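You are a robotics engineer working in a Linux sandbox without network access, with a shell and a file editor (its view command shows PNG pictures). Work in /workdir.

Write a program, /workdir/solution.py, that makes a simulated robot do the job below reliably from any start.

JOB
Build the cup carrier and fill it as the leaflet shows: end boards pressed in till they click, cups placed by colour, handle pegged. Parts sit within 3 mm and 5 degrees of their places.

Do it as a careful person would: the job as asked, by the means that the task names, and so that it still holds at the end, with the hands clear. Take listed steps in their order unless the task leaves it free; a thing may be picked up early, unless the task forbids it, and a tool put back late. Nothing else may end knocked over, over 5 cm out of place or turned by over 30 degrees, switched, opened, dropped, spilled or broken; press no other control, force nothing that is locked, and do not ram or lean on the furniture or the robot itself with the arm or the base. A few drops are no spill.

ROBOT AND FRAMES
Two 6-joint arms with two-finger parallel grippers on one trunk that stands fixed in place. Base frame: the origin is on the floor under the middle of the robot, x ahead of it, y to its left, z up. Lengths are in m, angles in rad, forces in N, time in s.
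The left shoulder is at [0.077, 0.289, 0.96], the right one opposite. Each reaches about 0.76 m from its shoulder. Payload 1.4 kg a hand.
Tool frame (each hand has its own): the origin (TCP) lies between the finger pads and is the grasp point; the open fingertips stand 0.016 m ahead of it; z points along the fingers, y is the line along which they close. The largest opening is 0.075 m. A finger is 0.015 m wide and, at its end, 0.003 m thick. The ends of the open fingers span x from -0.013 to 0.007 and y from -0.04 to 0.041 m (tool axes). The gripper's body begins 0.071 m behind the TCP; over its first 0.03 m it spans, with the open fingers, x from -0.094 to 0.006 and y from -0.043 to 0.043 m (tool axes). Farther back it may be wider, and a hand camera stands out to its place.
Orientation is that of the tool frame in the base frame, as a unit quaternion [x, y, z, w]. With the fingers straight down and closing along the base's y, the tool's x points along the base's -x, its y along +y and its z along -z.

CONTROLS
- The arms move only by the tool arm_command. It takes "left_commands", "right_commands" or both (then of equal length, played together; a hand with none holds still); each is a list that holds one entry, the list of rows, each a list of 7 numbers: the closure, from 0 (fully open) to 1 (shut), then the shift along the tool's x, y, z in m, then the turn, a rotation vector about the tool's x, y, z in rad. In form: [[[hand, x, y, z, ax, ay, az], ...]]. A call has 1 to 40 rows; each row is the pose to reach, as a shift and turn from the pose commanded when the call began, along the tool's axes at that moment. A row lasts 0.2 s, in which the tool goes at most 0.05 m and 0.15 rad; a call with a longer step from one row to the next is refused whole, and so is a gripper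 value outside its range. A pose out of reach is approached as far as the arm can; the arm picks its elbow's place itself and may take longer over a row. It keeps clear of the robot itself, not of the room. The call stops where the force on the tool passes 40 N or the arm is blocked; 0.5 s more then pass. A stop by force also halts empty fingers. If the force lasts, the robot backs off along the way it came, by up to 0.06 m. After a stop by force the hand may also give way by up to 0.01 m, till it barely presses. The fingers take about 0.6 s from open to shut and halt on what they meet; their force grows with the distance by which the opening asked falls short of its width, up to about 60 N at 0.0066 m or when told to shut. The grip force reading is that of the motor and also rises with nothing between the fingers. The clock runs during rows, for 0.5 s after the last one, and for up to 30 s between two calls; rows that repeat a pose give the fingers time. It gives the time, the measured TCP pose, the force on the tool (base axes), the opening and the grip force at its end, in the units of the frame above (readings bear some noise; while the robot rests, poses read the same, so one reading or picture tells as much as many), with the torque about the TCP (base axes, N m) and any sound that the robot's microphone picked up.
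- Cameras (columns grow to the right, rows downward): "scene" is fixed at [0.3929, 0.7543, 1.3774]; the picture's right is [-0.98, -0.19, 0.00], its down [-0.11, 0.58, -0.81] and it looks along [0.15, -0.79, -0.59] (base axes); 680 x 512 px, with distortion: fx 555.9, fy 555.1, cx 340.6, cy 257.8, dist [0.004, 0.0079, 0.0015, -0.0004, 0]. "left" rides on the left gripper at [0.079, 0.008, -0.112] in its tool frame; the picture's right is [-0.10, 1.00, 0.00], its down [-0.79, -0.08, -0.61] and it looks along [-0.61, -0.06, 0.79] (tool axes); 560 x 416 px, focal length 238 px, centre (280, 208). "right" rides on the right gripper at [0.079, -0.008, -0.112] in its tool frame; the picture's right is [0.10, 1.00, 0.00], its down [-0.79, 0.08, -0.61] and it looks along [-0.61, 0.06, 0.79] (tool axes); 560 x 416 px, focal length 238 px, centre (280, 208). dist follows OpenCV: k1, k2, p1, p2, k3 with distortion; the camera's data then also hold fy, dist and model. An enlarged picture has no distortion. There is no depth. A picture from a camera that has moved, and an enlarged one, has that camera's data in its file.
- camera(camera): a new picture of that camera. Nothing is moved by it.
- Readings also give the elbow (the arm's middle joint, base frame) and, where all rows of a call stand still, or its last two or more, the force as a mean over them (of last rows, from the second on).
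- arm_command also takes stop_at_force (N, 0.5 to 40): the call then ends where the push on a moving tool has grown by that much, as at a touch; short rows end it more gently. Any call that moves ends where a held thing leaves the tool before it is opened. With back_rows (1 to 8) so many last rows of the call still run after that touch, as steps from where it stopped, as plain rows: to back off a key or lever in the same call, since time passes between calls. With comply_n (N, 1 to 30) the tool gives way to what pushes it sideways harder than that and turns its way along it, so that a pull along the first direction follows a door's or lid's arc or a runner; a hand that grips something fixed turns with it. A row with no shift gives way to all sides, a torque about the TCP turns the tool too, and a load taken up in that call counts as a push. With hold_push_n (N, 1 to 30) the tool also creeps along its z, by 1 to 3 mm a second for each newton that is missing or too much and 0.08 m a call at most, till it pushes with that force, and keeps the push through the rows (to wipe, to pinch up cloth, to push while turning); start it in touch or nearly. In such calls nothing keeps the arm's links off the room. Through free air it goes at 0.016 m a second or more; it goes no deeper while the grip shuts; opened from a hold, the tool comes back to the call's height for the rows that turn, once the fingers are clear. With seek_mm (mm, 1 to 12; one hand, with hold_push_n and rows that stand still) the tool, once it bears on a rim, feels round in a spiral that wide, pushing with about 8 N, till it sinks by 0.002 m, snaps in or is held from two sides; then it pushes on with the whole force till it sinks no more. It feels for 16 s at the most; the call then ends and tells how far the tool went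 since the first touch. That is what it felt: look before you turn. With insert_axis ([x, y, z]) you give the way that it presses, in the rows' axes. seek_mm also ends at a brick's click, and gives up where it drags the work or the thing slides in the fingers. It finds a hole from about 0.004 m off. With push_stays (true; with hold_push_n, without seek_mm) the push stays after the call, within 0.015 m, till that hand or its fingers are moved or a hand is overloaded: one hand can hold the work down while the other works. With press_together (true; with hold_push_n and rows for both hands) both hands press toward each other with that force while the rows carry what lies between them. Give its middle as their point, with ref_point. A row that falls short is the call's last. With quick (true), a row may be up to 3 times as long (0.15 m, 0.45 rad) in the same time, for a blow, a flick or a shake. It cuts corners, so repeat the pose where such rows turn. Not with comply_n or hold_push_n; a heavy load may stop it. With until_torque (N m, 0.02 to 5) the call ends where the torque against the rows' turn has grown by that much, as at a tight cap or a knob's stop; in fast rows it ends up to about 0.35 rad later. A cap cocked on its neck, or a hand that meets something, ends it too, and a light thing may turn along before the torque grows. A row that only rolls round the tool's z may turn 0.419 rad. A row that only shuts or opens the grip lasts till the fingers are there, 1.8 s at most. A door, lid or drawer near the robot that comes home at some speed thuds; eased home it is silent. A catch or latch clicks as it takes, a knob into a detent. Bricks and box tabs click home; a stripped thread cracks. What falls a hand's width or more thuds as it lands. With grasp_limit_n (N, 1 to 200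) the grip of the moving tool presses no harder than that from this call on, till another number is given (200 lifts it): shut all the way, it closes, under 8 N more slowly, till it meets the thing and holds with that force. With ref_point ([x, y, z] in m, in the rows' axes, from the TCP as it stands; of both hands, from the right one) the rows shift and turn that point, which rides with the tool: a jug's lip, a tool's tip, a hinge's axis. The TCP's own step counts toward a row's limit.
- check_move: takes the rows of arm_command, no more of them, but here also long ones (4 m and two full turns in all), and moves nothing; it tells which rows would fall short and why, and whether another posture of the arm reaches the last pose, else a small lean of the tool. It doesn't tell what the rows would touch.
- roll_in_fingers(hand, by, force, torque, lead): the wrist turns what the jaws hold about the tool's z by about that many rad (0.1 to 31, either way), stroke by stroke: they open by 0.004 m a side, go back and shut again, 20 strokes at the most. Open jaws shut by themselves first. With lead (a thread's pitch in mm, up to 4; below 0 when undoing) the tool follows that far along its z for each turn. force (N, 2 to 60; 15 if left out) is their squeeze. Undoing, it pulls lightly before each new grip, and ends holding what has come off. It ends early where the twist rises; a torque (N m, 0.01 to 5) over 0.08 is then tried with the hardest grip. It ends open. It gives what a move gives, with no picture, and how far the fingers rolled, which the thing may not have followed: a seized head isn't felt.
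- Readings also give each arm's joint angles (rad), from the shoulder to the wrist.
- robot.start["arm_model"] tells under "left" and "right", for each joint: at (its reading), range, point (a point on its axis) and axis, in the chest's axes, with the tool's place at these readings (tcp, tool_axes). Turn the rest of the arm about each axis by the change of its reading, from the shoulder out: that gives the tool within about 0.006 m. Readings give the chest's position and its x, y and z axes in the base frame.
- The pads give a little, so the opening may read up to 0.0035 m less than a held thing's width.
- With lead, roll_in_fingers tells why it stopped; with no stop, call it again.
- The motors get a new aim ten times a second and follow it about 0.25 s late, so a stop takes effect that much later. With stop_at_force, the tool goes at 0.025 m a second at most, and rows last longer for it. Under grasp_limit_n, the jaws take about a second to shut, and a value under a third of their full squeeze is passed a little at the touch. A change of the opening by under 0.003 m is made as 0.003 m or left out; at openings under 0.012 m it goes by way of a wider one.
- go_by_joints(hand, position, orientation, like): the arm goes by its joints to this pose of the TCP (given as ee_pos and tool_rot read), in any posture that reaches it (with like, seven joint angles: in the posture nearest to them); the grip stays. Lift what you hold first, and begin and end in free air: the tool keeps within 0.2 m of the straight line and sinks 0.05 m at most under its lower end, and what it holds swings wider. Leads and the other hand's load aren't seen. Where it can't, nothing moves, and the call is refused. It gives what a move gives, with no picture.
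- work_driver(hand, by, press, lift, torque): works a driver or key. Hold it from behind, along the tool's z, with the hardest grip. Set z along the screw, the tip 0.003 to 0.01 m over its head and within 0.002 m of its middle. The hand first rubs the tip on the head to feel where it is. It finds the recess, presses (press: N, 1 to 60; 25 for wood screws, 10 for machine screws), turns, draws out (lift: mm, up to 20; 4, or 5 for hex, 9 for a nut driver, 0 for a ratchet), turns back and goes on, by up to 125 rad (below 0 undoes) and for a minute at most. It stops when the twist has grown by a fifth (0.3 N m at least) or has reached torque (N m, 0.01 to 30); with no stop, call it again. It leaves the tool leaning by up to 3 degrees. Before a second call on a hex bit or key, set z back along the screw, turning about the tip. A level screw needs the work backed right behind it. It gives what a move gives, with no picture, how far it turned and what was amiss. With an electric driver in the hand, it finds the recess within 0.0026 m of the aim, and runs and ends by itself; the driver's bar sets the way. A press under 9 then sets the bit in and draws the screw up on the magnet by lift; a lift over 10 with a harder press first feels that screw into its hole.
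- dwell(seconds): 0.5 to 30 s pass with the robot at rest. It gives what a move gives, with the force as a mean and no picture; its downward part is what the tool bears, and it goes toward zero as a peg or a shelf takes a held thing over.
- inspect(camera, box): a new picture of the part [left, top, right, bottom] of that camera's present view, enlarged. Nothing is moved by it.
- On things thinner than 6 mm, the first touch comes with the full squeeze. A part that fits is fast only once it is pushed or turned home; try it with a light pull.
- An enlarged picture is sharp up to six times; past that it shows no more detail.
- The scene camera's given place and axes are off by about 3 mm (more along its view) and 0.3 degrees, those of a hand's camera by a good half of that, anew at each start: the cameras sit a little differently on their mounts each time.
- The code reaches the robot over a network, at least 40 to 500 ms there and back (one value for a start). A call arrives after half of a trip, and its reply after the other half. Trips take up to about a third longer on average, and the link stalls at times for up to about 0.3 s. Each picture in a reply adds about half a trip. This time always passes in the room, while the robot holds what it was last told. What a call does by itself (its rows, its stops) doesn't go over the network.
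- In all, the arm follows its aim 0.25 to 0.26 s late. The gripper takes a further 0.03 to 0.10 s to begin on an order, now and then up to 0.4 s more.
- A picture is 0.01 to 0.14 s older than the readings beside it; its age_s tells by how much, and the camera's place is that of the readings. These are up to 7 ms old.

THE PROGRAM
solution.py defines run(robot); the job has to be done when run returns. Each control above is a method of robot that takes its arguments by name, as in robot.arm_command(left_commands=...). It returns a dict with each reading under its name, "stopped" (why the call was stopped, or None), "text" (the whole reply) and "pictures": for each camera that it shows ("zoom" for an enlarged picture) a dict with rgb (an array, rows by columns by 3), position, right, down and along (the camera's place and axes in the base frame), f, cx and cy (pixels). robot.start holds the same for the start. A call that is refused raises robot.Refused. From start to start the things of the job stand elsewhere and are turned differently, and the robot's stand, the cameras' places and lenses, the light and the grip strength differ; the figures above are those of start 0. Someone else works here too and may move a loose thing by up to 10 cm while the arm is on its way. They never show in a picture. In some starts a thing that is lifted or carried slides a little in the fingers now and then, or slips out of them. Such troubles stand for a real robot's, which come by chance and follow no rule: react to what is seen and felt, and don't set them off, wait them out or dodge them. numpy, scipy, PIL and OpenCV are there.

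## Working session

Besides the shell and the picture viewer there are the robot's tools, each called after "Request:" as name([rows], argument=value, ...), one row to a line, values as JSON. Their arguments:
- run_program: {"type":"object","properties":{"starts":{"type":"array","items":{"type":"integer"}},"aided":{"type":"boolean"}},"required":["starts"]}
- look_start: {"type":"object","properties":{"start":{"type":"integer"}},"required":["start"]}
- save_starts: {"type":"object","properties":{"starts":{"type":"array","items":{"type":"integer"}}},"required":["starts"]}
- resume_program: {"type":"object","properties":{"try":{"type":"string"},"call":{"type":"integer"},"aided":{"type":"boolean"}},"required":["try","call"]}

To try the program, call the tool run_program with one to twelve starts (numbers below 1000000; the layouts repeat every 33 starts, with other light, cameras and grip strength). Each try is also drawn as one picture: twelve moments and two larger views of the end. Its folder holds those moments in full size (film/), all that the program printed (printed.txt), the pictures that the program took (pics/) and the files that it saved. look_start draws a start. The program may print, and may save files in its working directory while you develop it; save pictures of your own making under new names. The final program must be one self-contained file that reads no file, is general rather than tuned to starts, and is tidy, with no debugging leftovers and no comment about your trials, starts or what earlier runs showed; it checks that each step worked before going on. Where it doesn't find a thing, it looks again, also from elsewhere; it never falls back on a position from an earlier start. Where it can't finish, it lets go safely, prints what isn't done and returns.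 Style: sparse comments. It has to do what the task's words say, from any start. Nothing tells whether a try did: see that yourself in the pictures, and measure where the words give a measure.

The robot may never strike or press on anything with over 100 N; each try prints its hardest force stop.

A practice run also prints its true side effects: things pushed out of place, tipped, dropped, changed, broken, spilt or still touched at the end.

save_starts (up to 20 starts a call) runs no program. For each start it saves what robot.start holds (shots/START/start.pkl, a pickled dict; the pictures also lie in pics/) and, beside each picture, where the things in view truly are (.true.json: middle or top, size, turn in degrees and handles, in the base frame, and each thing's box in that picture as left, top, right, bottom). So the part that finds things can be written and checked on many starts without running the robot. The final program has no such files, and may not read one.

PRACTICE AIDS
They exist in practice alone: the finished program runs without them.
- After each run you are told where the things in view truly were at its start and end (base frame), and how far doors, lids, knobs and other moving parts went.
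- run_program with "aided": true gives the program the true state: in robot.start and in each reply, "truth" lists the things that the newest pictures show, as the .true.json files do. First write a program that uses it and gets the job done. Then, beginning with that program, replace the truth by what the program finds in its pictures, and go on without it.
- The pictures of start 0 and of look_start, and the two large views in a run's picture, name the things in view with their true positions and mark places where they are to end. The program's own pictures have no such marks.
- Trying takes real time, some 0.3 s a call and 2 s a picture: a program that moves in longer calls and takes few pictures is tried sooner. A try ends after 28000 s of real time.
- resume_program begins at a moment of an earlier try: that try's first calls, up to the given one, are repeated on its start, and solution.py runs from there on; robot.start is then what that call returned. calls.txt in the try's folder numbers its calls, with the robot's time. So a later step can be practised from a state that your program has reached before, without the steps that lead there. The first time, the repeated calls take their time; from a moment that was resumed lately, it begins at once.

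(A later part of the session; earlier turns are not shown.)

```bash
cd /workdir; cat dev/src/f_hand.py dev/src/i_space.py dev/src/j_grasps.py
```

```text
# ---------------------------------------------------------------- one arm with its hand and camera

OPEN = 0.075
LASH = np.array([2.1, 2.0, 0.8, 0.0, 0.9, 0.8]) * 1e-3
STIFFNESS = np.array([80.0, 80, 80, 20, 20, 20])
FRICTION = np.array([4.9, 3, 7, 5.3, 7.2, 6.6]) * 1e-3
FRICTION_PER_REACH = np.array([0, 25, 0, 0, 0, 0]) * 1e-3
CLOSE_ENOUGH = np.array([1.0, 1.2, 1.5, 2, 3, 3]) * 1e-3
SHAKE, SHAKE_PERIODS = np.array([2.2, 1.6, 2.2, 3, 3, 3]), np.array([4.3, 3.4, 5.2, 3.8, 4.7, 3.1])
ERRORS = np.r_[[0.003] * 3, 0.007, 0.007, 0.003, 0.01, 0.015, 0.015, [0.04] * 3, [0.0014] * 3, [0.002] * 3]


def hull_at(width):
    return np.vstack([FINGERS[0].dots - EY * width / 2, FINGERS[1].dots + EY * width / 2, PALM.dots, BOOM.dots])


class Hand:
    """Keeps the tool's true pose, from the readings and what the pictures showed to be amiss with them."""

    def __init__(self, robot, name, side):
        self.robot, self.name, self.side = robot, name, side
        self.tool = Node(name, play=spread(2.5, 2.5, 0.4, 0.4))
        self.eye = Node('camera', parent=self.tool)
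        self.fingers = [Node('finger', shape, parent=self.tool) for shape in FINGERS]
        self.gripper = self.fingers + [Node('palm', shape, parent=self.tool) for shape in (PALM, BOOM)]
        self.limbs = [Node('limb', shape) for shape in LIMBS]
        self.body = self.gripper + self.limbs
        self.frame, self.offsets, self.slack = np.eye(4), np.zeros(6), np.eye(4)
        self.way, self.push = np.zeros(6), np.zeros(3)
        self.sag = np.zeros(6)
        self.closure, self.load, self.grasp, self.cloth = 0.0, None, None, None
        self.heard, self.adrift = '', False
        self.read(robot.start)
        self.goal, self.aim = self.q, self.tool.T
        picture = robot.start['pictures'][name]
        self.mount = self.eye.T = inv(self.tool.T) @ camera_pose(picture)
        self.lens = View(picture, self.eye, self.gripper[:3], np.zeros(3))
        self.lens.rgb = None  #DBG

    def set_errors(self, errors):
        errors, shoulder = errors * ERRORS, shift(0.06, 0.3 * self.side, 0.96)
        self.frame, self.offsets = shoulder @ untwist(errors[:6]) @ inv(shoulder), errors[6:12]
        self.eye.T = self.mount @ untwist(errors[12:])

    def pose_at(self, q):
        return self.frame @ forward(self.side, q + self.offsets) @ self.slack

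    def joints_for(self, T):
        return backward(self.side, inv(self.frame) @ T @ inv(self.slack), self.offsets)

    def limbs_at(self, q):
        return [self.frame @ F for F in links(self.side, q + self.offsets)[1:4]]

    def read(self, reply):
        """The joint readings are coarse, so the tool's pose is used to sharpen them."""
        q = np.delete(reply[self.name + '_joint angles'], 2)
        T = pose(reply[self.name + '_ee_pos'], Rotation.from_quat(reply[self.name + '_tool_rot']).as_matrix())
        F, weight = forward(self.side, q), np.array([6, 6, 6, 1, 1, 1])
        miss = np.r_[T[:3, 3] - F[:3, 3], twist(T @ inv(F))[3:]]
        J = joint_rates(self.side, q) * weight[:, None]
        self.q = q + np.linalg.solve(J.T @ J + np.eye(6), J.T @ (miss * weight)) - LASH * self.way
        self.width = float(reply[self.name + '_grip_width'])
        self.force = np.array(reply[self.name + '_ft_force'])
        self.refresh()

    def refresh(self):
        self.tool.T = self.pose_at(self.q)
        for finger, side in zip(self.fingers, (-1, 1)):
            finger.T = shift(y=side * self.width / 2)
        for limb, T in zip(self.limbs, self.limbs_at(self.q)):
            limb.T = T

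    def trust(self):
        """Takes the tool's pose, as a fit has left it, for the true one."""
        self.slack = self.slack @ inv(self.pose_at(self.q)) @ self.tool.T

    def ghost(self, q):
        """The arm and hand as they would stand at these joint angles."""
        return ([Node(n.name, n.shape, self.pose_at(q) @ n.T) for n in self.gripper]
                + [Node('limb', shape, T) for shape, T in zip(LIMBS, self.limbs_at(q))])

    def jump(self, T):
        """Goes by the robot's own path to a pose as it is read; for free air only."""
        q = backward(self.side, T)[0]
        self.way = np.where(abs(q - self.goal) > 0.03, np.sign(q - self.goal), self.way)
        self.read(self.robot.go_by_joints(hand=self.name, position=T[:3, 3].tolist(), like=np.insert(q, 2, 0).tolist(),
                                          orientation=Rotation.from_matrix(T[:3, :3]).as_quat().tolist()))
        self.goal, self.aim, self.adrift = q, T, False

    def send(self, poses, **options):
        rows, last = [], self.aim
        for T in poses:
            step = twist(inv(last) @ T)
            n = int(max(norm(step[:3]) / 0.048, norm(step[3:]) / 0.14)) + 1
            rows += [between(last, T, (k + 1) / n) for k in range(n)]
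            last = T
        for k in range(0, len(rows), 40):
            self.play([self.aim] + rows[k:k + 40], options)

    def play(self, poses, options):
        rows = [[self.closure, *twist(inv(poses[0]) @ T).tolist()] for T in poses[1:]]
        reply = self.robot.arm_command(**{self.name + '_commands': [rows]}, **options)
        self.aim, stopped = poses[-1], reply['stopped']
        self.read(reply)
        self.heard += ' '.join(line for line in reply['text'].splitlines() if line.startswith('heard'))
        spy_reply(self, reply)  #DBG
        if stopped:
            self.aim = forward(self.side, self.q)
        elif short := re.search(r'out of reach.*?\(row (\d+): ([^;]*);(?: short by ([\d.]+) m)?', reply['text']):
            reached, asked = poses[int(short[1]) - 1:][:2]
            self.aim = between(asked, reached, min(1, float(short[3] or 1) / (norm((asked - reached)[:3, 3]) + 1e-6)))
            stopped = short[2]
        if stopped:
            self.goal, self.push, self.adrift = self.q, np.zeros(3), True
        if self.load and ('left the tool' in reply['text'] or self.width < 0.5 * self.grasp.width):
            raise Upset(f'the {self.load.name} slipped out of the {self.name} hand', self.load)
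        if stopped:
            raise Stopped(f'the {self.name} arm was stopped: {stopped}')

    def friction(self, q):
        return FRICTION + FRICTION_PER_REACH * norm(joint_rates(self.side, q)[:3, 0])

    def command(self, q, push):
        q = q + self.sag + joint_rates(self.side, q)[:3].T @ push / STIFFNESS
        return forward(self.side, np.clip(q, Q_LOW + 0.004, Q_HIGH - 0.004))

    def shake(self, push, vigour=1.0, rows=12):
        """Jiggles all joints just past their friction while pushing lightly, so that a part slips into its seat."""
        t = np.arange(1, rows + 1)[:, None]
        waves = np.sin(2 * math.pi * t / SHAKE_PERIODS + 1e4 * self.q) * np.minimum(np.minimum(t, rows - t) / 2, 1)
        self.push, self.way = np.array(push, float), np.zeros(6)
        self.send([self.command(self.goal + w * vigour * SHAKE * self.friction(self.goal), self.push) for w in waves])

    def drive(self, path, pace=1.0, push=(0, 0, 0), free=True):
        """Eases the joints along a path, leading them by what friction holds back and by what `push` (N) needs."""
        path = np.vstack([self.q if free else self.goal, path])
        path = np.vstack([path[0]] + [np.linspace(a, b, int(abs(b - a).max() / 0.05) + 2)[1:]
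                                      for a, b in zip(path, path[1:])])
        poses = [forward(self.side, q) for q in path]
        steps = np.array([twist(inv(a) @ b) for a, b in zip(poses, poses[1:])])
        effort = np.r_[0, np.cumsum(np.maximum(norm(steps[:, :3], axis=1) / 0.035, norm(steps[:, 3:], axis=1) / 0.1)
                                    + 1e-9)] / pace
        u = np.linspace(0, 1, int(max(1.5 * effort[-1], norm(push - self.push) / 2.5)) + 3)[1:]
        u = u * u * (3 - 2 * u)
        rows = np.array([np.interp(u * effort[-1], effort, column) for column in path.T]).T
        aims, run = [], np.zeros(6)
        for q, change, s in zip(rows, np.diff(np.vstack([path[0], rows]), axis=0), u):
            self.way = np.clip(self.way + change / 2e-3, -1, 1)
            run = np.where(run * change >= 0, run, 0) + change
            drag = self.friction(q) * np.sign(run) * (abs(run) > CLOSE_ENOUGH)
            aims.append(self.command(q + drag, self.push + s * (push - self.push)))
        self.goal, self.push = path[-1], np.array(push, float)
        before = self.q  #DBG
        self.send(aims)
        spy_move(self, before, drag, pace, free)  #DBG
        if free:
            self.sag = self.sag + [0.25, 0.45, 0.45, 0.45, 0.25, 0.25] * np.clip(self.goal - self.q, -0.012, 0.012) * (drag != 0)
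            self.sag = np.clip(self.sag, -0.03, 0.03)

    def straight(self, T, start):
        start = self.pose_at(start)
        count = int(norm(T[:3, 3] - start[:3, 3]) / 0.01) + 1
        q = self.joints_for(np.array([between(start, T, (k + 1) / count) for k in range(count)]))[0]
        return np.clip(q, Q_LOW, Q_HIGH)

    def slide(self, T, pace=0.3, push=(0, 0, 0), free=True):
        self.drive(self.straight(T, self.q if free else self.goal), pace, push, free)

    def relax(self):
        self.goal = self.q
        self.drive(self.q, free=False)

    def press(self, push):
        self.drive(self.goal, push=push, free=False)

    def open(self, width):
        self.closure = float(np.clip(1 - width / OPEN, 0, 1))
        self.send([self.aim] * 2)

    def shut(self, force):
        self.closure = 1.0
        self.send([self.aim] * 5, grasp_limit_n=force)

    def view(self, focus=None, hiders=()):
        """A picture, enlarged about the points `focus` as far as the camera has them in view."""
        size = self.lens.size
        uv = np.array([[0, 0], size]) if focus is None else np.clip(self.lens.project(focus), 0, size)
        part = max((np.ptp(uv, axis=0) + 24) / size)
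        if part > 0.9:
            picture = self.robot.camera(camera=self.name)['pictures'][self.name]
        else:
            half = max(part, 0.25) * size / 2
            middle = np.clip((uv.min(0) + uv.max(0)) / 2, half, size - half)
            box = np.round(np.r_[middle - half, middle + half]).astype(int).tolist()
            picture = self.robot.inspect(camera=self.name, box=box)['pictures']['zoom']
        view = View(picture, self.eye, [*self.lens.body, *hiders], self.cloth)
        view.zoom, self.cloth = view.f / self.lens.f, view.cloth
        return view
# ---------------------------------------------------------------- where a hand can go

FAR_OFF = 0.03
TIGHT = 3.5 * MM


class Space:
    """How far a hand, with what it carries, stays from the things, the table and the rest of the robot."""

    def __init__(self, hand, things, other=None):
        self.hand, self.shyness = hand, 0.035
        self.things = tree_of(*(n.dots() for n in things))
        self.other = other and tree_of(*(n.dots() for n in other.body))
        self.trunk = tree_of(TRUNK.dots)

    def arm(self, q):
        return np.vstack([apply(T, s.dots) for s, T in zip(LIMBS, self.hand.limbs_at(q))])

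    def apart(self, q, hull):
        """How much farther from the other arm this one is than it has to be."""
        return min(nearest(self.other, apply(self.hand.pose_at(q), hull[::3]), self.shyness),
                   nearest(self.other, self.arm(q), max(self.shyness, 0.025)))

    def gap(self, q, hull, floor=TABLE):
        X, arm = apply(self.hand.pose_at(q), hull), self.arm(q)
        return min(X[:, 2].min() - floor, nearest(self.things, X), nearest(self.things, arm),
                   nearest(self.trunk, np.vstack([X[::3], arm[-len(LIMBS[2].dots):]]), 0.014),
                   self.apart(q, hull) if self.other else FAR_OFF)

    def passes(self, path, hull, least):
        legs = [np.linspace(a, b, int(abs(b - a) @ [30, 30, 25, 18, 15, 8]) + 2) for a, b in zip(path, path[1:])]
        return all(self.gap(q, hull) >= least for q in sorted(np.vstack([path[0], *legs]), key=lambda q: q[1] * 977 % 1))


def tree_of(*clouds):
    return cKDTree(np.vstack(clouds), balanced_tree=False, compact_nodes=False)


def nearest(tree, X, margin=0.0):
    bound = FAR_OFF + margin
    for points in (X[::13], X):
        bound = min(bound, tree.query(points, distance_upper_bound=bound)[0].min())
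    return bound - margin


def raised(hand, q, height):
    """Joint angles that take the tool straight up, or as nearly so as the wrist allows."""
    T = shift(z=height) @ hand.pose_at(q)
    outward = np.cross(unit((T[:3, 3] - hand.limbs_at(q)[0][:3, 3]) * [1, 1, 0]), EZ)
    tilts = [pose(T[:3, 3], pose(r=outward * a)[:3, :3] @ T[:3, :3]) for a in np.arange(0, 0.9, 0.03)]
    joints, margin = hand.joints_for(np.array(tilts))
    return joints[np.argmax(margin > 0.03)] if margin.max() > 0.03 else q


def route(space, start, goal, hull, margins=(0.025, 0.015, 0.008)):
    """A clear way as up to three legs of joint-space stations (up, across, down), or None."""
    random, gaps = np.random.default_rng(0), [space.gap(q, hull) for q in (start, goal)]
    columns = [[q] + [raised(space.hand, q, h) for h in (0.035, 0.07, 0.11, 0.15, 0.2)] for q in (start, goal)]
    for least in margins:
        if space.passes([start, goal], hull, least if min(gaps) > least else 0.012):
            return [], [goal], []
        ups, downs = ([column[:k + 1] for k, q in enumerate(column) if space.gap(q, hull) >= least
                       and space.passes(column[:k + 1], hull, min(0.6 * gap, gap - 2 * MM, least))]
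                      for column, gap in zip(columns, gaps))
        pairs = sorted(itertools.product(ups, downs), key=lambda p: len(p[0]) + len(p[1]))
        for k, (up, down) in enumerate(pairs + pairs[::-1][:3] * 12):
            via = (up[-1] + down[-1]) / 2 + (k >= len(pairs)) * random.normal([0, -0.3, 0, 0.1, 0, 0], 0.25)
            across = [np.clip(via, Q_LOW + 0.03, Q_HIGH - 0.03), down[-1]]
            if space.passes([up[-1], *across], hull, least):
                return up[1:], across, down[-2::-1]
    return None
# ---------------------------------------------------------------- how each part is taken and put in

class Grasp:
    """The tool's pose on a part, its width there, and the openings for taking it and for leaving it in its seat."""

    def __init__(self, T, width, cost, fitting=True, *, spare):
        self.T, self.width, self.cost, self.fitting = T, width * MM, cost, fitting
        self.wide, self.narrow = (width + np.array(spare)) * MM


class Kind:
    """How a part is handled; lengths are in mm.

    `pinches` (x, z, closing axis, width) are where it may be taken from any side, `turns` is its symmetry,
    `mouths` are the distances from home at which it meets an opening, `push` is the force that seats it,
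    `play` how loosely it then sits and `leeway` how far off any of its corners may end."""

    def __init__(self, grasps, pinches, spare, squeeze, turns, mouths, push, play, leeway, way=-EZ):
        self.grasps = [Grasp(*grasp, spare=spare) for grasp in grasps]
        self.spare, self.squeeze = spare, squeeze
        self.turns = np.array([turn(z=2 * math.pi * k / turns) for k in range(turns)])
        self.mouths, self.push, self.way = np.array(mouths) * MM, push, way
        self.play, self.leeway = np.r_[np.array(play[:3]) * MM, np.array(play[3:]) * DEG], leeway * MM
        self.close_grasps = [Grasp(*grasp, spare=[spare[1]] * 2) for grasp in grasps]
        self.odd_grasps = [grasp for pinch in pinches for grasp in all_round(*pinch)]


def all_round(x, z, axis, width):
    site = shift(x * MM, 0, z * MM) @ {'x': turn(z=math.pi / 2), 'y': np.eye(4), 'z': turn(x=math.pi / 2)}[axis]
    return [Grasp(site @ turn(y=angle * DEG) @ turn(z=roll) @ shift(z=(depth - 16) * MM), width,
                  4 + abs(x) / 50 - depth / 3, False, spare=(16, 16))
            for angle in range(0, 360, 18) for roll in (0, math.pi) for depth in (0, 2.2, 5, 9)]


def by_the_tips(x, low, lean, heading=0):
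    """A grasp whose lower fingertip corner is at the height `low`, with the tips' middle at x along its heading."""
    T = hanging(0, 0, 0, 0, lean)
    tips = apply(T, [[6.5 * MM, 0, 16 * MM], [-5 * MM, 0, 16 * MM]])
    return turn(z=heading * DEG) @ shift(x * MM - tips[:, 0].mean(), 0, low * MM - tips[:, 2].min()) @ T


HOVER = 0.045
CUP = Kind([(by_the_tips(-3 + lean / 5, low, lean), 48.6, abs(lean - 12) / 20 + (low - 49) / 7)
            for low, leans in ((49, (0, 12, 25)), (56, (-12, 0, 12, 23, 34, 44))) for lean in leans]
           + [(by_the_tips(-3 + lean / 5, 50, lean), 48.6, lean / 20, False) for lean in (53, 62)],
           [(0, 22, 'y', 46), (0, 52, 'y', 48)], (18, 6), 25, 24, [42], 0, (2.5, 2.5, 0.5, 0.3, 0.3, 0), 1.7)
KINDS = {
    LONG: Kind([(by_the_tips(x, low, lean), 6, abs(x) / 30 + abs(lean - 5) / 25 + (low - 21) / 5)
                for x, low in ((0, 21), (-62, 26), (0, 28), (58, 26)) for lean in (-15, 0, 10, 20, 32, 42)],
               [(x, z, 'y', 6) for x in (0, 62) for z in (14, 36)] + [(95, 14, 'y', 6)]
               + [(x, 25, 'z', 50) for x in (0, 62)],
               (18, 14), 200, 2, [8], 5, (0.8, 0.5, 0.7, 3, 0.4, 0.3), 2.8),
    CROSS: Kind([(by_the_tips(x - 6 + lean / 3 + (28 - low) / 2, low, lean), 8, 1 + abs(lean - 5) / 25 + (low - 21) / 4)
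                 for x in (-31, 31) for low, leans in ((21, (-5, 5, 18)), (27, (-15, -5, 5, 18, 30, 42)))
                 for lean in leans]
                + [(by_the_tips(x, 22, lean), 8, 2, False) for x, lean in ((55, -10), (58, 0), (64, 15), (-55, 45))],
                [(31, 14, 'y', 8), (31, 28, 'y', 8), (62, 31, 'y', 8), (0, 31, 'y', 8), (40, 21, 'z', 42)],
                (10, 10), 200, 2, [42, 21], 8, (0.8, 0.6, 0.8, 1.5, 0.5, 0.5), 2.5),
    END: Kind([(by_the_tips(-4 + lean / 3, low, lean), 8, abs(lean - 5) / 20 + 0.3 * (low < 90))
               for low in (72, 96) for lean in (-15, -7, 0, 8, 16, 26)]
              + [(by_the_tips(-3 + lean / 4, 103, lean, 90), 37, 1.5 + abs(lean - 15) / 20)
                 for lean in (-10, 0, 10, 20, 30, 40)],
              [(31, 16, 'y', 8), (60, 40, 'y', 8), (25, 62, 'y', 8), (0, 100, 'y', 8), (0, 112, 'x', 37)],
              (13, 13), 200, 2, [42, 21, 8], 32, (0.5, 0.5, 0.7, 0.6, 0.3, 0.3), 3),
    BAR: Kind([(by_the_tips(-109 + lean / 30, -5.5, lean), 14, abs(lean - 35) / 15) for lean in (35, 42)]
              + [(by_the_tips(108, -5.5, lean, 180), 14, abs(lean) / 15) for lean in (-20, -10, 0, 10)]
              + [(by_the_tips(x, -5.5, lean), 14, abs(x) / 50 + lean / 30, False)
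                 for x in (-100, -50, 0) for lean in (0, 15, 30, 42)],
              [(x, 0, axis, width) for x in (0, 50, 92) for axis, width in (('y', 14), ('z', 16))],
              (22, 12), 200, 2, [219, 33], 0, (4, 0.6, 0.7, 1.5, 0.3, 0.3), 2, EX),
    PEG: Kind([(hanging(0, 0, 19 * MM, 0, lean) @ shift(x=0.5 * MM, z=-11.5 * MM), 13.6, abs(lean) / 60)
               for lean in (-120, -105, -90, -72, -58, -48, -20, 0, 20, 40, 48, 58, 68, 78, 90, 105, 120)]
              + [(hanging(0, 0, z * MM, 0, lean) @ turn(z=roll * DEG) @ shift(z=-11.5 * MM), width, 2, False)
                 for z, lean, roll, width in ((6, 90, 0, 13.6), (6, -90, 0, 13.6), (6, 120, 0, 13.6),
                                              (0.5, 90, 90, 49), (0.5, 90, -90, 49))],
              [(0, 12, 'y', 13.6)], (13, 8), 40, 24, [24], 0, (0.5, 0.5, 3, 1, 1, 0), 2),
    **{shape: CUP for shape in CUPS.values()}}

# The leaflet: where the parts go on the base, and the pegs on the bar.
PLACES = {
    LONG: [shift(0, y * MM, 6 * MM) for y in (-PITCH, 0, PITCH)],
    CROSS: [flat(x * MM, 0, math.pi / 2, 14 * MM) for x in (-31, 31)],
    END: [flat(x * MM, 0, math.pi / 2, 6 * MM) for x in (-93, 93)],
    **{CUPS[hue]: [shift(x * MM, 31 * MM, 14 * MM), shift(-x * MM, -31 * MM, 14 * MM)]
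       for hue, x in (('blue', -PITCH), ('green', PITCH), ('white', 0))},
    BAR: [shift(z=(6 + HOLE_Z) * MM)],
    PEG: [shift(x * MM, 0, 8 * MM) for x in (-PEG_X, PEG_X)]}


class Option:
    """One way to be at a part: its pose as the grasp takes it, and the joint angles along the stroke that leads there."""

    def __init__(self, part, joints, cost):
        self.part, self.joints, self.cost, self.gap = part, joints, cost, None


def alike(shape, poses):
    """All the poses that a part can't be told apart in; a lying peg is also taken a little from the side."""
    turns = KINDS[shape].turns
    if shape is PEG and poses[0][2, 2] < 0.7:
        level = [T @ turn(z=math.atan2(T[2, 1], T[2, 0])) for T in poses]
        return np.array([T @ turn(z=(half + roll) * DEG) for T in level for half in (0, 180) for roll in (0, -12, 12)])
    return np.array([T @ R for T in poses for R in turns])


def way_up(tool):
    """The steepest way up along which the fingers come off what is between them."""
    return unit(EZ - tool[..., 2:3, 1] * tool[..., :3, 1] - 0.01 * tool[..., :3, 2] * abs(tool[..., 2:3, 1]))


def strokes(shape, poses, grasp, fitting):
    """The tool's poses on its way to each of the part's poses, from home backward."""
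    kind = KINDS[shape]
    length = kind.mouths[0] + 0.02 if fitting else HOVER
    backs = length * (-poses[:, :3, :3] @ kind.way if fitting else way_up(poses @ grasp.T))
    tools = np.repeat((poses @ grasp.T)[:, None], int(length / 0.04) + 2, 1)
    tools[..., :3, 3] += np.linspace(0, 1, tools.shape[1])[:, None] * backs[:, None]
    return tools


def awkwardness(hand, tools):
    joints, margin = hand.joints_for(tools)
    margin, wrist = margin.min(-1), abs(joints[..., 4:] - [math.pi / 2, 0]).max(-2)
    return joints, np.where(margin > 0.06, 10 * np.maximum(0.3 - margin, 0) + wrist @ [0.8, 0.3], np.inf)


def tightness(gap):
    return np.inf if gap < TIGHT else 0.025 / gap - 0.025 / FAR_OFF


def lowness(height):
    return np.inf if height < -MM else 0.6 * max(0, 2 - height / MM)


def reach(spaces, shape, poses, fitting=False, only=None, grasps=None):
    """For each (hand, grasp) that can get at a part in one of these poses, the best way of doing so."""
    poses, grasps, found = alike(shape, poses), grasps or KINDS[shape].grasps, {}
    for space, grasp in [(s, g) for s in spaces for g in dict.fromkeys(grasps + [s.hand.grasp] * bool(s.hand.load))]:
        if fitting > grasp.fitting or (only is not None and (space.hand, grasp) not in only):
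            continue
        hull = hull_at(grasp.narrow if fitting else grasp.wide)
        choices = [Option(*o) for o in zip(poses, *awkwardness(space.hand, strokes(shape, poses, grasp, fitting)))]
        while (best := min(choices, key=lambda o: o.cost)).cost < np.inf and best.gap is None:
            best.gap = space.gap(best.joints[0], hull, TABLE - 0.02)
            if best.gap > TIGHT:
                best.gap = min([best.gap] + [space.gap(q, hull, TABLE - 0.02) for q in best.joints[1:]])
            best.cost += tightness(best.gap) + lowness(apply(best.part @ grasp.T, hull)[:, 2].min() - TABLE)
        if best.cost < np.inf:
            found[space.hand, grasp] = best
    return found


def pair(picks, puts):
    """The best (cost, hand, grasp, pick, put) with one grasp for both."""
    plans = [(pick.cost + grasp.cost + puts[hand, grasp].cost, hand, grasp, pick, puts[hand, grasp])
             for (hand, grasp), pick in picks.items() if (hand, grasp) in puts]
    return min(plans, key=first, default=(np.inf, None, None, None, None))


def outlook(places, shape, T, partners, around=None):
    """For each of many places on the table, the least cost of getting at a part that is at T in its frame.

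    `partners` gives the (hand, grasp) in question and what each costs elsewhere; `around` holds what is in the way."""
    fitting, best, fixed = around is not None, np.full(len(places), np.inf), {}
    for (hand, grasp), extra in partners.items():
        tools = strokes(shape, alike(shape, [T]), grasp, fitting)
        if grasp not in fixed:
            hulls = [apply(tool, hull_at(grasp.narrow if fitting else grasp.wide)) for tool in tools[:, 0]]
            fixed[grasp] = np.array([tightness(nearest(around, X)) if fitting else lowness(X[:, 2].min())
                                     for X in hulls])
        clear = fixed[grasp] < np.inf
        if clear.any():
            costs = awkwardness(hand, places[:, None, None] @ tools[clear][:, [0, -1]])[1] + fixed[grasp][clear]
            best = np.minimum(best, costs.min(1) + grasp.cost + extra)
    return best


class Floor:
    """How much room the things and the table's edges leave at each spot of the table."""

    def __init__(self, things, bounds):
        self.bounds = bounds
        self.tree = tree_of(np.unique(np.round(np.vstack([n.dots() for n in things])[:, :2] / CELL), axis=0) * CELL)

    def room(self, places, outline):
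        X = np.einsum('pij,kj->pki', places[:, :2, :3], outline) + places[:, None, :2, 3]
        edges = np.minimum(X - self.bounds[0], self.bounds[1] - X).min((1, 2)) + 0.008
        return np.minimum(self.tree.query(X, distance_upper_bound=0.08)[0].min(1), edges)

    def places(self, bounds, gap, yaws, outline, least):
        spots = itertools.product(*(np.arange(lo, hi, gap) for lo, hi in np.transpose(bounds)), yaws)
        places = np.array([flat(*spot) for spot in spots])
        return places[self.room(places, outline) > least]


def sparse(X, gap):
    return X[np.unique(np.round(X[:, :2] / gap), axis=0, return_index=True)[1]]
```

```bash
cd /workdir; cat dev/src/k_cell.py dev/src/h_stock.py
```

```text
# ---------------------------------------------------------------- the two hands among the things

DROOP = 0.035
IN_PLANE = np.array([1, 0, 1, 0, 1, 0])
SLIPPING = np.array([6 * MM, 1 * MM, 6 * MM, 0.7 * DEG, 6 * DEG, 0.7 * DEG])


def has_slid(T, least):
    """Whether a pose differs from none by more than so many mm or degrees."""
    return max(norm(twist(T)[:3]) / MM, norm(twist(T)[3:]) / DEG) > least


def slips(hand):
    """Ways in which a part may have slid in the fingers: out of them, round, or downward."""
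    down = -hand.tool.T[2, :3] * [1, 0, 1]
    return ([shift(z=(10 + z) * MM) @ turn(y=angle * DEG) @ shift(z=-10 * MM)
             for angle in (0, -7, 7, -18, 18, -35, 35) for z in (0, 13)]
            + [pose(down * far * MM) @ turn(y=angle * DEG) for far in (13, 24, 35, 46) for angle in (0, -8, 8)])


def pinched(part):
    """Whether some of a held part is between the finger pads."""
    x, _, z = apply(part.parent.T @ part.T, part.shape.dots).T
    return ((z < 17 * MM) & (x > -0.025) & (x < 8 * MM)).any()


class Cell:
    """Moves the hands about and keeps what is known of the things up to date."""

    def __init__(self, robot):
        self.hands = [Hand(robot, 'left', 1), Hand(robot, 'right', -1)]
        self.things, self.stock, self.bounds = [], [], ANYWHERE
        self.home, self.fallen = set(), set()

    def other(self, hand):
        return self.hands[hand is self.hands[0]]

    def family(self, node):
        """The things that share a foot with this one, and so move with it."""
        return [n for n in self.things if n.chain()[-1] is node.chain()[-1]]

    def space(self, hand, without=(), shy=True):
        things = [n for n in self.things if n not in (*without, hand.load)]
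        return Space(hand, things, self.other(hand) if shy else None)

    def spaces(self, *without):
        return [self.space(hand, without, shy=False) for hand in self.hands]

    def way_to(self, hand, goal):
        """A way with room for the load to slide down in the fingers, or else with less."""
        hulls, space = [hull_at(hand.width)], self.space(hand)
        for droop in (0, DROOP) if hand.load else ():
            hulls.append(np.vstack([hulls[-1], apply(inv(hand.tool.T), hand.load.dots() - droop * EZ)]))
        hull = hulls[len(hulls) // 2]
        legs = route(space, hand.q, goal, hulls[2], [0.012]) if hand.load else None
        legs = legs or route(space, hand.q, goal, hull)
        if legs is None and (apart := space.apart(hand.q, hull)) < 0.01:
            space.shyness += apart - 0.01
            legs = route(space, hand.q, goal, hull)
        return legs

    def follow(self, hand, legs):
        for leg, pace in zip(legs, (0.6, 1, 0.45)):
            if leg:
                start = hand.q
                hand.drive(leg, pace)
                if hand.adrift and leg is legs[1]:
                    hand.jump(hand.aim)
                if norm(hand.tool.T[:3, 3] - hand.pose_at(leg[-1])[:3, 3]) > 0.035 and not hand.adrift:
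                    hand.drive(leg[-2::-1] + [start], 0.5)
                    raise Upset(f'the {hand.name} hand was held up on its way')

    def try_travel(self, hand, goal):
        legs = self.way_to(hand, goal)
        if legs is not None:
            spy('travel', hand.name, [len(leg) for leg in legs])  #DBG
            self.follow(hand, legs)
        return legs is not None

    def travel(self, hand, goal):
        hand.slack = between(np.eye(4), hand.slack, 0.6)
        hand.refresh()
        if not self.try_travel(hand, goal):
            self.park(self.other(hand))
            if not self.try_travel(hand, goal):
                raise Upset(f'the {hand.name} hand has no clear way')

    def parked(self, hand):
        return norm(hand.tool.T[:3, 3] - stance(hand, PARKED)[:3, 3]) < 0.04

    def park(self, hand):
        if not self.parked(hand) and not self.try_travel(hand, backward(hand.side, stance(hand, PARKED))[0]):
            raise Upset(f'the {hand.name} hand has no clear way back')

    def make_room(self, hand, joints):
        space = self.space(hand)
        space.things = space.other
        if min(space.gap(q, hull_at(OPEN), 0) for q in joints) < 0.018:
            self.park(self.other(hand))

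    def look(self, sights, subject, guesses=()):
        """Takes a picture for each (hand, points to show) and fits the hands and the things near them to these."""
        views = [hand.view(focus, self.other(hand).body) for hand, focus in sights]
        spy_look(self, views, sights, subject, guesses)  #DBG
        return self.match(views, sights, subject, guesses)

    def match(self, views, sights, subject, guesses):
        centre = np.vstack([focus for _, focus in sights]).mean(0)
        nodes = [n for n in self.things if n.shape is not LEAFLET and norm(n.middle() - centre) < n.shape.radius + 0.12]
        free = {m: m.play for n in nodes + [hand.tool for hand, _ in sights] for m in n.chain() if m.play is not None}
        before = {n: n.T for n in free}
        priors = {n: T for n, T in before.items() if n.seat is None}
        held = next((hand for hand in self.hands if hand.load is subject), None)

        def attempt(start, stages):
            settle(start)
            fit = Fit(views, nodes, self.things, free, stages, priors)
            shares = [fit.support(nodes, view)[0] for view in views]
            merit = np.mean(shares) + 0.5 * fit.support([subject])[0] - 2e-4 * fit.cost
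            return merit, min(shares), fit, {n: n.T for n in free}

        tries = [attempt(before, FINE), attempt(before, COARSE)]
        if max(tries, key=first)[1] < 0.7 or max(tries, key=first)[2].support([subject])[0] < 0.55:
            tries.append(attempt(before, WIDE))
        _, _, fit, poses = max(tries, key=first)
        settle(poses)
        share = fit.support([subject])[0]
        if held and share < max(0.55, subject.share - 0.05):
            guesses = slips(held)
        for _ in range(2):
            if not self.reconsider(views, subject, guesses, bool(held), share):
                break
            _, _, fit, _ = attempt({n: n.T for n in free}, COARSE if held else FINE)
            share = fit.support([subject])[0]
        spy('look', [round(v.zoom, 1) for v in views], [round(fit.support(nodes, v)[0], 2) for v in views], round(fit.cost), *[tw(inv(before[h.tool]) @ h.tool.T) for h, _ in sights], [round(t[0], 2) for t in tries], round(share, 2), [round(fit.support([subject], v)[0], 2) for v in views])  #DBG
        spy_fit(self, views, fit, subject)  #DBG
        subject.share = fit.support([subject])[0]
        for node in nodes:
            family = self.family(node)
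            if node is family[0] and node.shape not in (RACK, STAND) and node.chain()[-1].name == 'foot':
                astray = fit.support(family)[1] > 15 and evidence(views, family, self.things, fit) < 0.25
            else:
                astray = node is subject and fit.support([node])[1] > 15 and subject.share < 0.3
            if astray:
                settle(before)
                raise Upset(f'the {node.name} is not where it was', None if held and node is subject else node)
        for hand in self.hands:
            hand.trust()
        return fit

    def reconsider(self, views, part, guesses, held, share):
        """Tries other ways in which a part may sit in its seat or in the fingers; tells whether one is better."""
        seat, tries = part.parent, [(share + 0.04 + 0.04 * (held and len(views) < 2), part.parent.T)]
        for guess in guesses:
            seat.T = seat.seat @ guess
            play, prior = (SLIPPING, {seat: seat.T}) if held else (seat.play, None)
            share, count = Fit(views, [part], self.things, {seat: play}, COARSE, prior).support([part])
            slid = inv(seat.seat) @ seat.T
            if count > 15 and (not held or has_slid(slid, 5) and pinched(part)):
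                tries.append((share - norm(slid[:3, 3]), seat.T))
        seat.T = max(tries, key=first)[1]
        better = seat.T is not tries[0][1]
        if better and held:
            seat.seat = untwist(twist(seat.T) * IN_PLANE)
        if better: spy('reconsidered', tw(tries[0][1]), tw(seat.T), round(tries[0][0], 2), round(max(tries, key=first)[0], 2))  #DBG
        return better

    def watch(self, hand, points, worker_joints):
        """Takes a hand to where its camera sees the points from another side than the working hand's does."""
        worker, centre = self.other(hand), points.mean(0)
        ghosts = [n for q in worker_joints for n in worker.ghost(q)]
        own = unit(centre - worker.eye.world()[:3, 3])
        eye, hull = hand.eye.T, hull_at(hand.width)
        ahead = [shift(*-(eye[:3, 3] + distance * unit(np.array([-0.24, side, 1]))))
                 for distance in (0.25, 0.3, 0.37) for side in (-0.4, 0, 0.4)]
        tools = np.array([hanging(*centre, heading, lean, sway) for heading in range(-120, 121, 15)
                          for lean in (10, 25, 40, 52, 63) for sway in (-20, 0, 20)])
        tools = np.vstack([(tools[:, None] @ np.array(ahead)).reshape(-1, 4, 4), [hand.tool.T]])
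        joints, margin = hand.joints_for(tools)
        sight = centre - (tools @ eye)[:, :3, 3]
        cost = (2 * abs(unit(sight) @ own) ** 2 + 4 * norm(sight, axis=1) + 2 * abs(unit(sight)[:, 2] + 0.5)
                + 0.1 * abs(joints - hand.q).sum(1))
        cost[-1] -= 0.3
        space, choices = self.space(hand, shy=False), []
        space.other = tree_of(*(n.dots() for n in ghosts))
        for k in [k for k in np.argsort(cost) if margin[k] > 0.1][:500]:
            if len(choices) > 5 and cost[k] > min(choices)[0]:
                break
            if space.gap(joints[k], hull) > 0.02:
                hand.tool.T = tools[k]
                choices.append((cost[k] + 4 - 4 * hand.lens.sees(points, self.things + ghosts[:7], 6 * MM).mean(), k))
        hand.refresh()
        for _, k in sorted(choices)[:8]:
            spy('watch', round(_, 1), k, sight[k])  #DBG
            if k == len(tools) - 1 or self.try_travel(hand, joints[k]):
                return True
        self.park(hand)
        return False

    def outlooks(self, spot):
        """The free hands: one where it is, then each at the stances that face the spot best."""
        hands = [hand for hand in self.hands if not hand.load]
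        yield min(hands, key=lambda h: norm(h.tool.T[:3, 3] - spot))
        stances = [(hand, stance(hand, numbers)) for hand in hands for numbers in SURVEY]
        for hand, T in sorted(stances, key=lambda s: norm(apply(inv(s[1] @ s[0].eye.T), spot) * [1, 1, 0.5])):
            goal = backward(hand.side, T)[0]
            self.make_room(hand, [goal])
            if self.try_travel(hand, goal):
                hand.slack = np.eye(4)
                hand.refresh()
                yield hand

    def seek(self, views, node, family, known, bounds):
        """Looks for a thing as it should stand on the table."""
        foot, wood = node.chain()[-1], [n for n in family if n.shape.hue == 'wood']
        foot.play = LOOSE
        if len(family) > 1 or node.shape is BASE:
            return search(views, foot, wood, known, bounds, 0.04 if len(wood) > 2 else 0.014, 2 * math.pi)
        return hunt(views, node, known, bounds) if node.shape in RESTS else 0.0

    def find_again(self, node):
        """Looks for a thing, with all that rests on it; a part that seems to have fallen has to be found so twice."""
        foot = node.chain()[-1]
        family = [n for n in self.stock if n.chain()[-1] is foot]
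        known, was = [n for n in self.things if n not in family], {node: node.T, foot: foot.T}
        spot, views, count, guess = node.middle(), [], 0, None
        near = np.clip(spot[:2] + [[-0.18], [0.18]], *self.bounds) if node in self.things else self.bounds
        may_fall = family == [node] and node.shape in KINDS and node in self.things
        for count, hand in enumerate(self.outlooks(spot), 1):
            foci = [None] + ([] if guess is None or not hand.lens.sees(guess, []).any() else [guess])
            views += [hand.view(focus, self.other(hand).body).freeze() for focus in foci]
            worth = self.seek(views, node, family, known, near if count < 6 else self.bounds)
            spy('again', node.name, count, round(worth, 2), node.middle())  #DBG
            found = worth > max(SEEN, 0.65 - 0.04 * count + 0.12 * may_fall)
            if not found and may_fall and count > 2 and count % 2:
                settle(was)
                worth = comb(views, node, known, self.bounds) - max(worth - 0.6, 0)
                spy('combed', round(worth, 2), tw(node.world()))  #DBG
                found = worth > 0.55 and guess is not None and norm(node.middle() - guess.mean(0)) < 0.008
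                guess = corners(node)
                self.fallen |= {node} if found else set()
            spy_views(views, family, known)  #DBG
            if found:
                self.things += [n for n in family if n not in self.things]
                return
            settle(was)
        raise Failed(f'the {node.name} was not found')
# ---------------------------------------------------------------- what is on the table

SEEN = 0.45
IN_RACK = np.array([2 * MM, 0.5 * MM, 0, 1.5 * DEG, 0, 0.4 * DEG])

# The ways in which a thing may rest: its pose over its foot, the level that shows best (mm), its period in yaw.
RESTS = {BASE: [(shift(), 14, 180)], BAR: [(shift(z=8 * MM), 12, 180)], STAND: [(shift(), 29, 180)],
         PEG: [(shift(z=6.8 * MM) @ turn(y=math.pi / 2), 7, 360), (shift(z=30 * MM), 48, 0)],
         CROSS: [(shift(), 30, 180)], **{shape: [(shift(), 66, 0)] for shape in CUPS.values()}}


def loose(name, shape, T=None):
    return Node(name, shape, RESTS.get(shape, [[None]])[0][0], Node('foot', T=T, play=LOOSE))


def seated(T, parent, play):
    node = Node('seat', T=T, parent=parent, play=play)
    node.seat = T
    return node


def hunt(views, node, known, bounds):
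    """Looks for a loose thing; tells the evidence for the place that it gives it."""
    found = []
    for node.T, level, period in RESTS[node.shape]:
        worth = search(views, node.parent, [node], known, bounds, level * MM, period * DEG, spread(8, 0, 0, 8))
        found.append((worth, node.T, node.parent.T))
    worth, node.T, node.parent.T = max(found, key=first)
    return worth


def find_leaflet(views, leaflet, known, bounds):
    best = 0, None
    spots = lattice(bounds)
    white = overhead(views, 'white', spots, TABLE + 5 * MM, known)
    cloth = np.maximum(overhead(views, 'cloth', spots, TABLE, known), 0)
    for yaw in np.arange(-40, 41, 1.5):
        strip = np.zeros((231, 231), np.float32)
        strip[116:126, 10:221] = 1 / 2110
        strip = cv2.warpAffine(strip, cv2.getRotationMatrix2D((115, 115), yaw, 1), strip.shape)
        score = cv2.filter2D(white, -1, strip) + cv2.filter2D(cloth, -1, strip[::-1, ::-1].copy())
        k = np.unravel_index(score.argmax(), score.shape)
        best = max(best, (score[k], flat(*spots[k], yaw * DEG)), key=first)
    if best[0] > 0:
        leaflet.parent.T = best[1]
        Fit(views, [leaflet], known, {leaflet.parent: spread(10, 0, 0, 3)})
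    return best[0]


class Stock:
    """The things of the job, as the survey's pictures show them."""

    def __init__(self, views, base):
        self.bounds, self.base = table_bounds(views), base
        self.rack = loose('rack', RACK)
        names = ['long slat'] * 3 + ['cross slat'] * 2 + ['end board'] * 2
        self.plates = [Node(name, shape, parent=seated(shift(0, (k - 3) * 36 * MM, 6 * MM), self.rack.parent, IN_RACK))
                       for k, (name, shape) in enumerate(zip(names, [LONG] * 3 + [CROSS] * 2 + [END] * 2))]
        self.cups = [loose(hue + ' cup', CUPS[hue]) for hue in ('green', 'blue', 'white') for _ in range(2)]
        self.bar, self.stand = loose('handle bar', BAR), loose('peg block', STAND)
        self.leaflet, self.pegs = loose('leaflet', LEAFLET), [loose('peg', PEG) for _ in range(2)]
        self.things, self.all = [base], [base]
        self.enter(search(views, self.rack.parent, self.plates, self.things, self.bounds, 0.04, 2 * math.pi),
                   self.rack, *self.plates)
        self.enter(find_leaflet(views, self.leaflet, self.things, self.bounds), self.leaflet)
        for node in [*self.cups, self.bar, self.stand, *self.pegs]:
            self.enter(hunt(views, node, self.things, self.bounds), node)

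    def enter(self, worth, *nodes):
        spy(nodes[0].name, round(worth, 2), nodes[0].middle())  #DBG
        self.all += nodes
        self.things += nodes if worth > SEEN else ()
```

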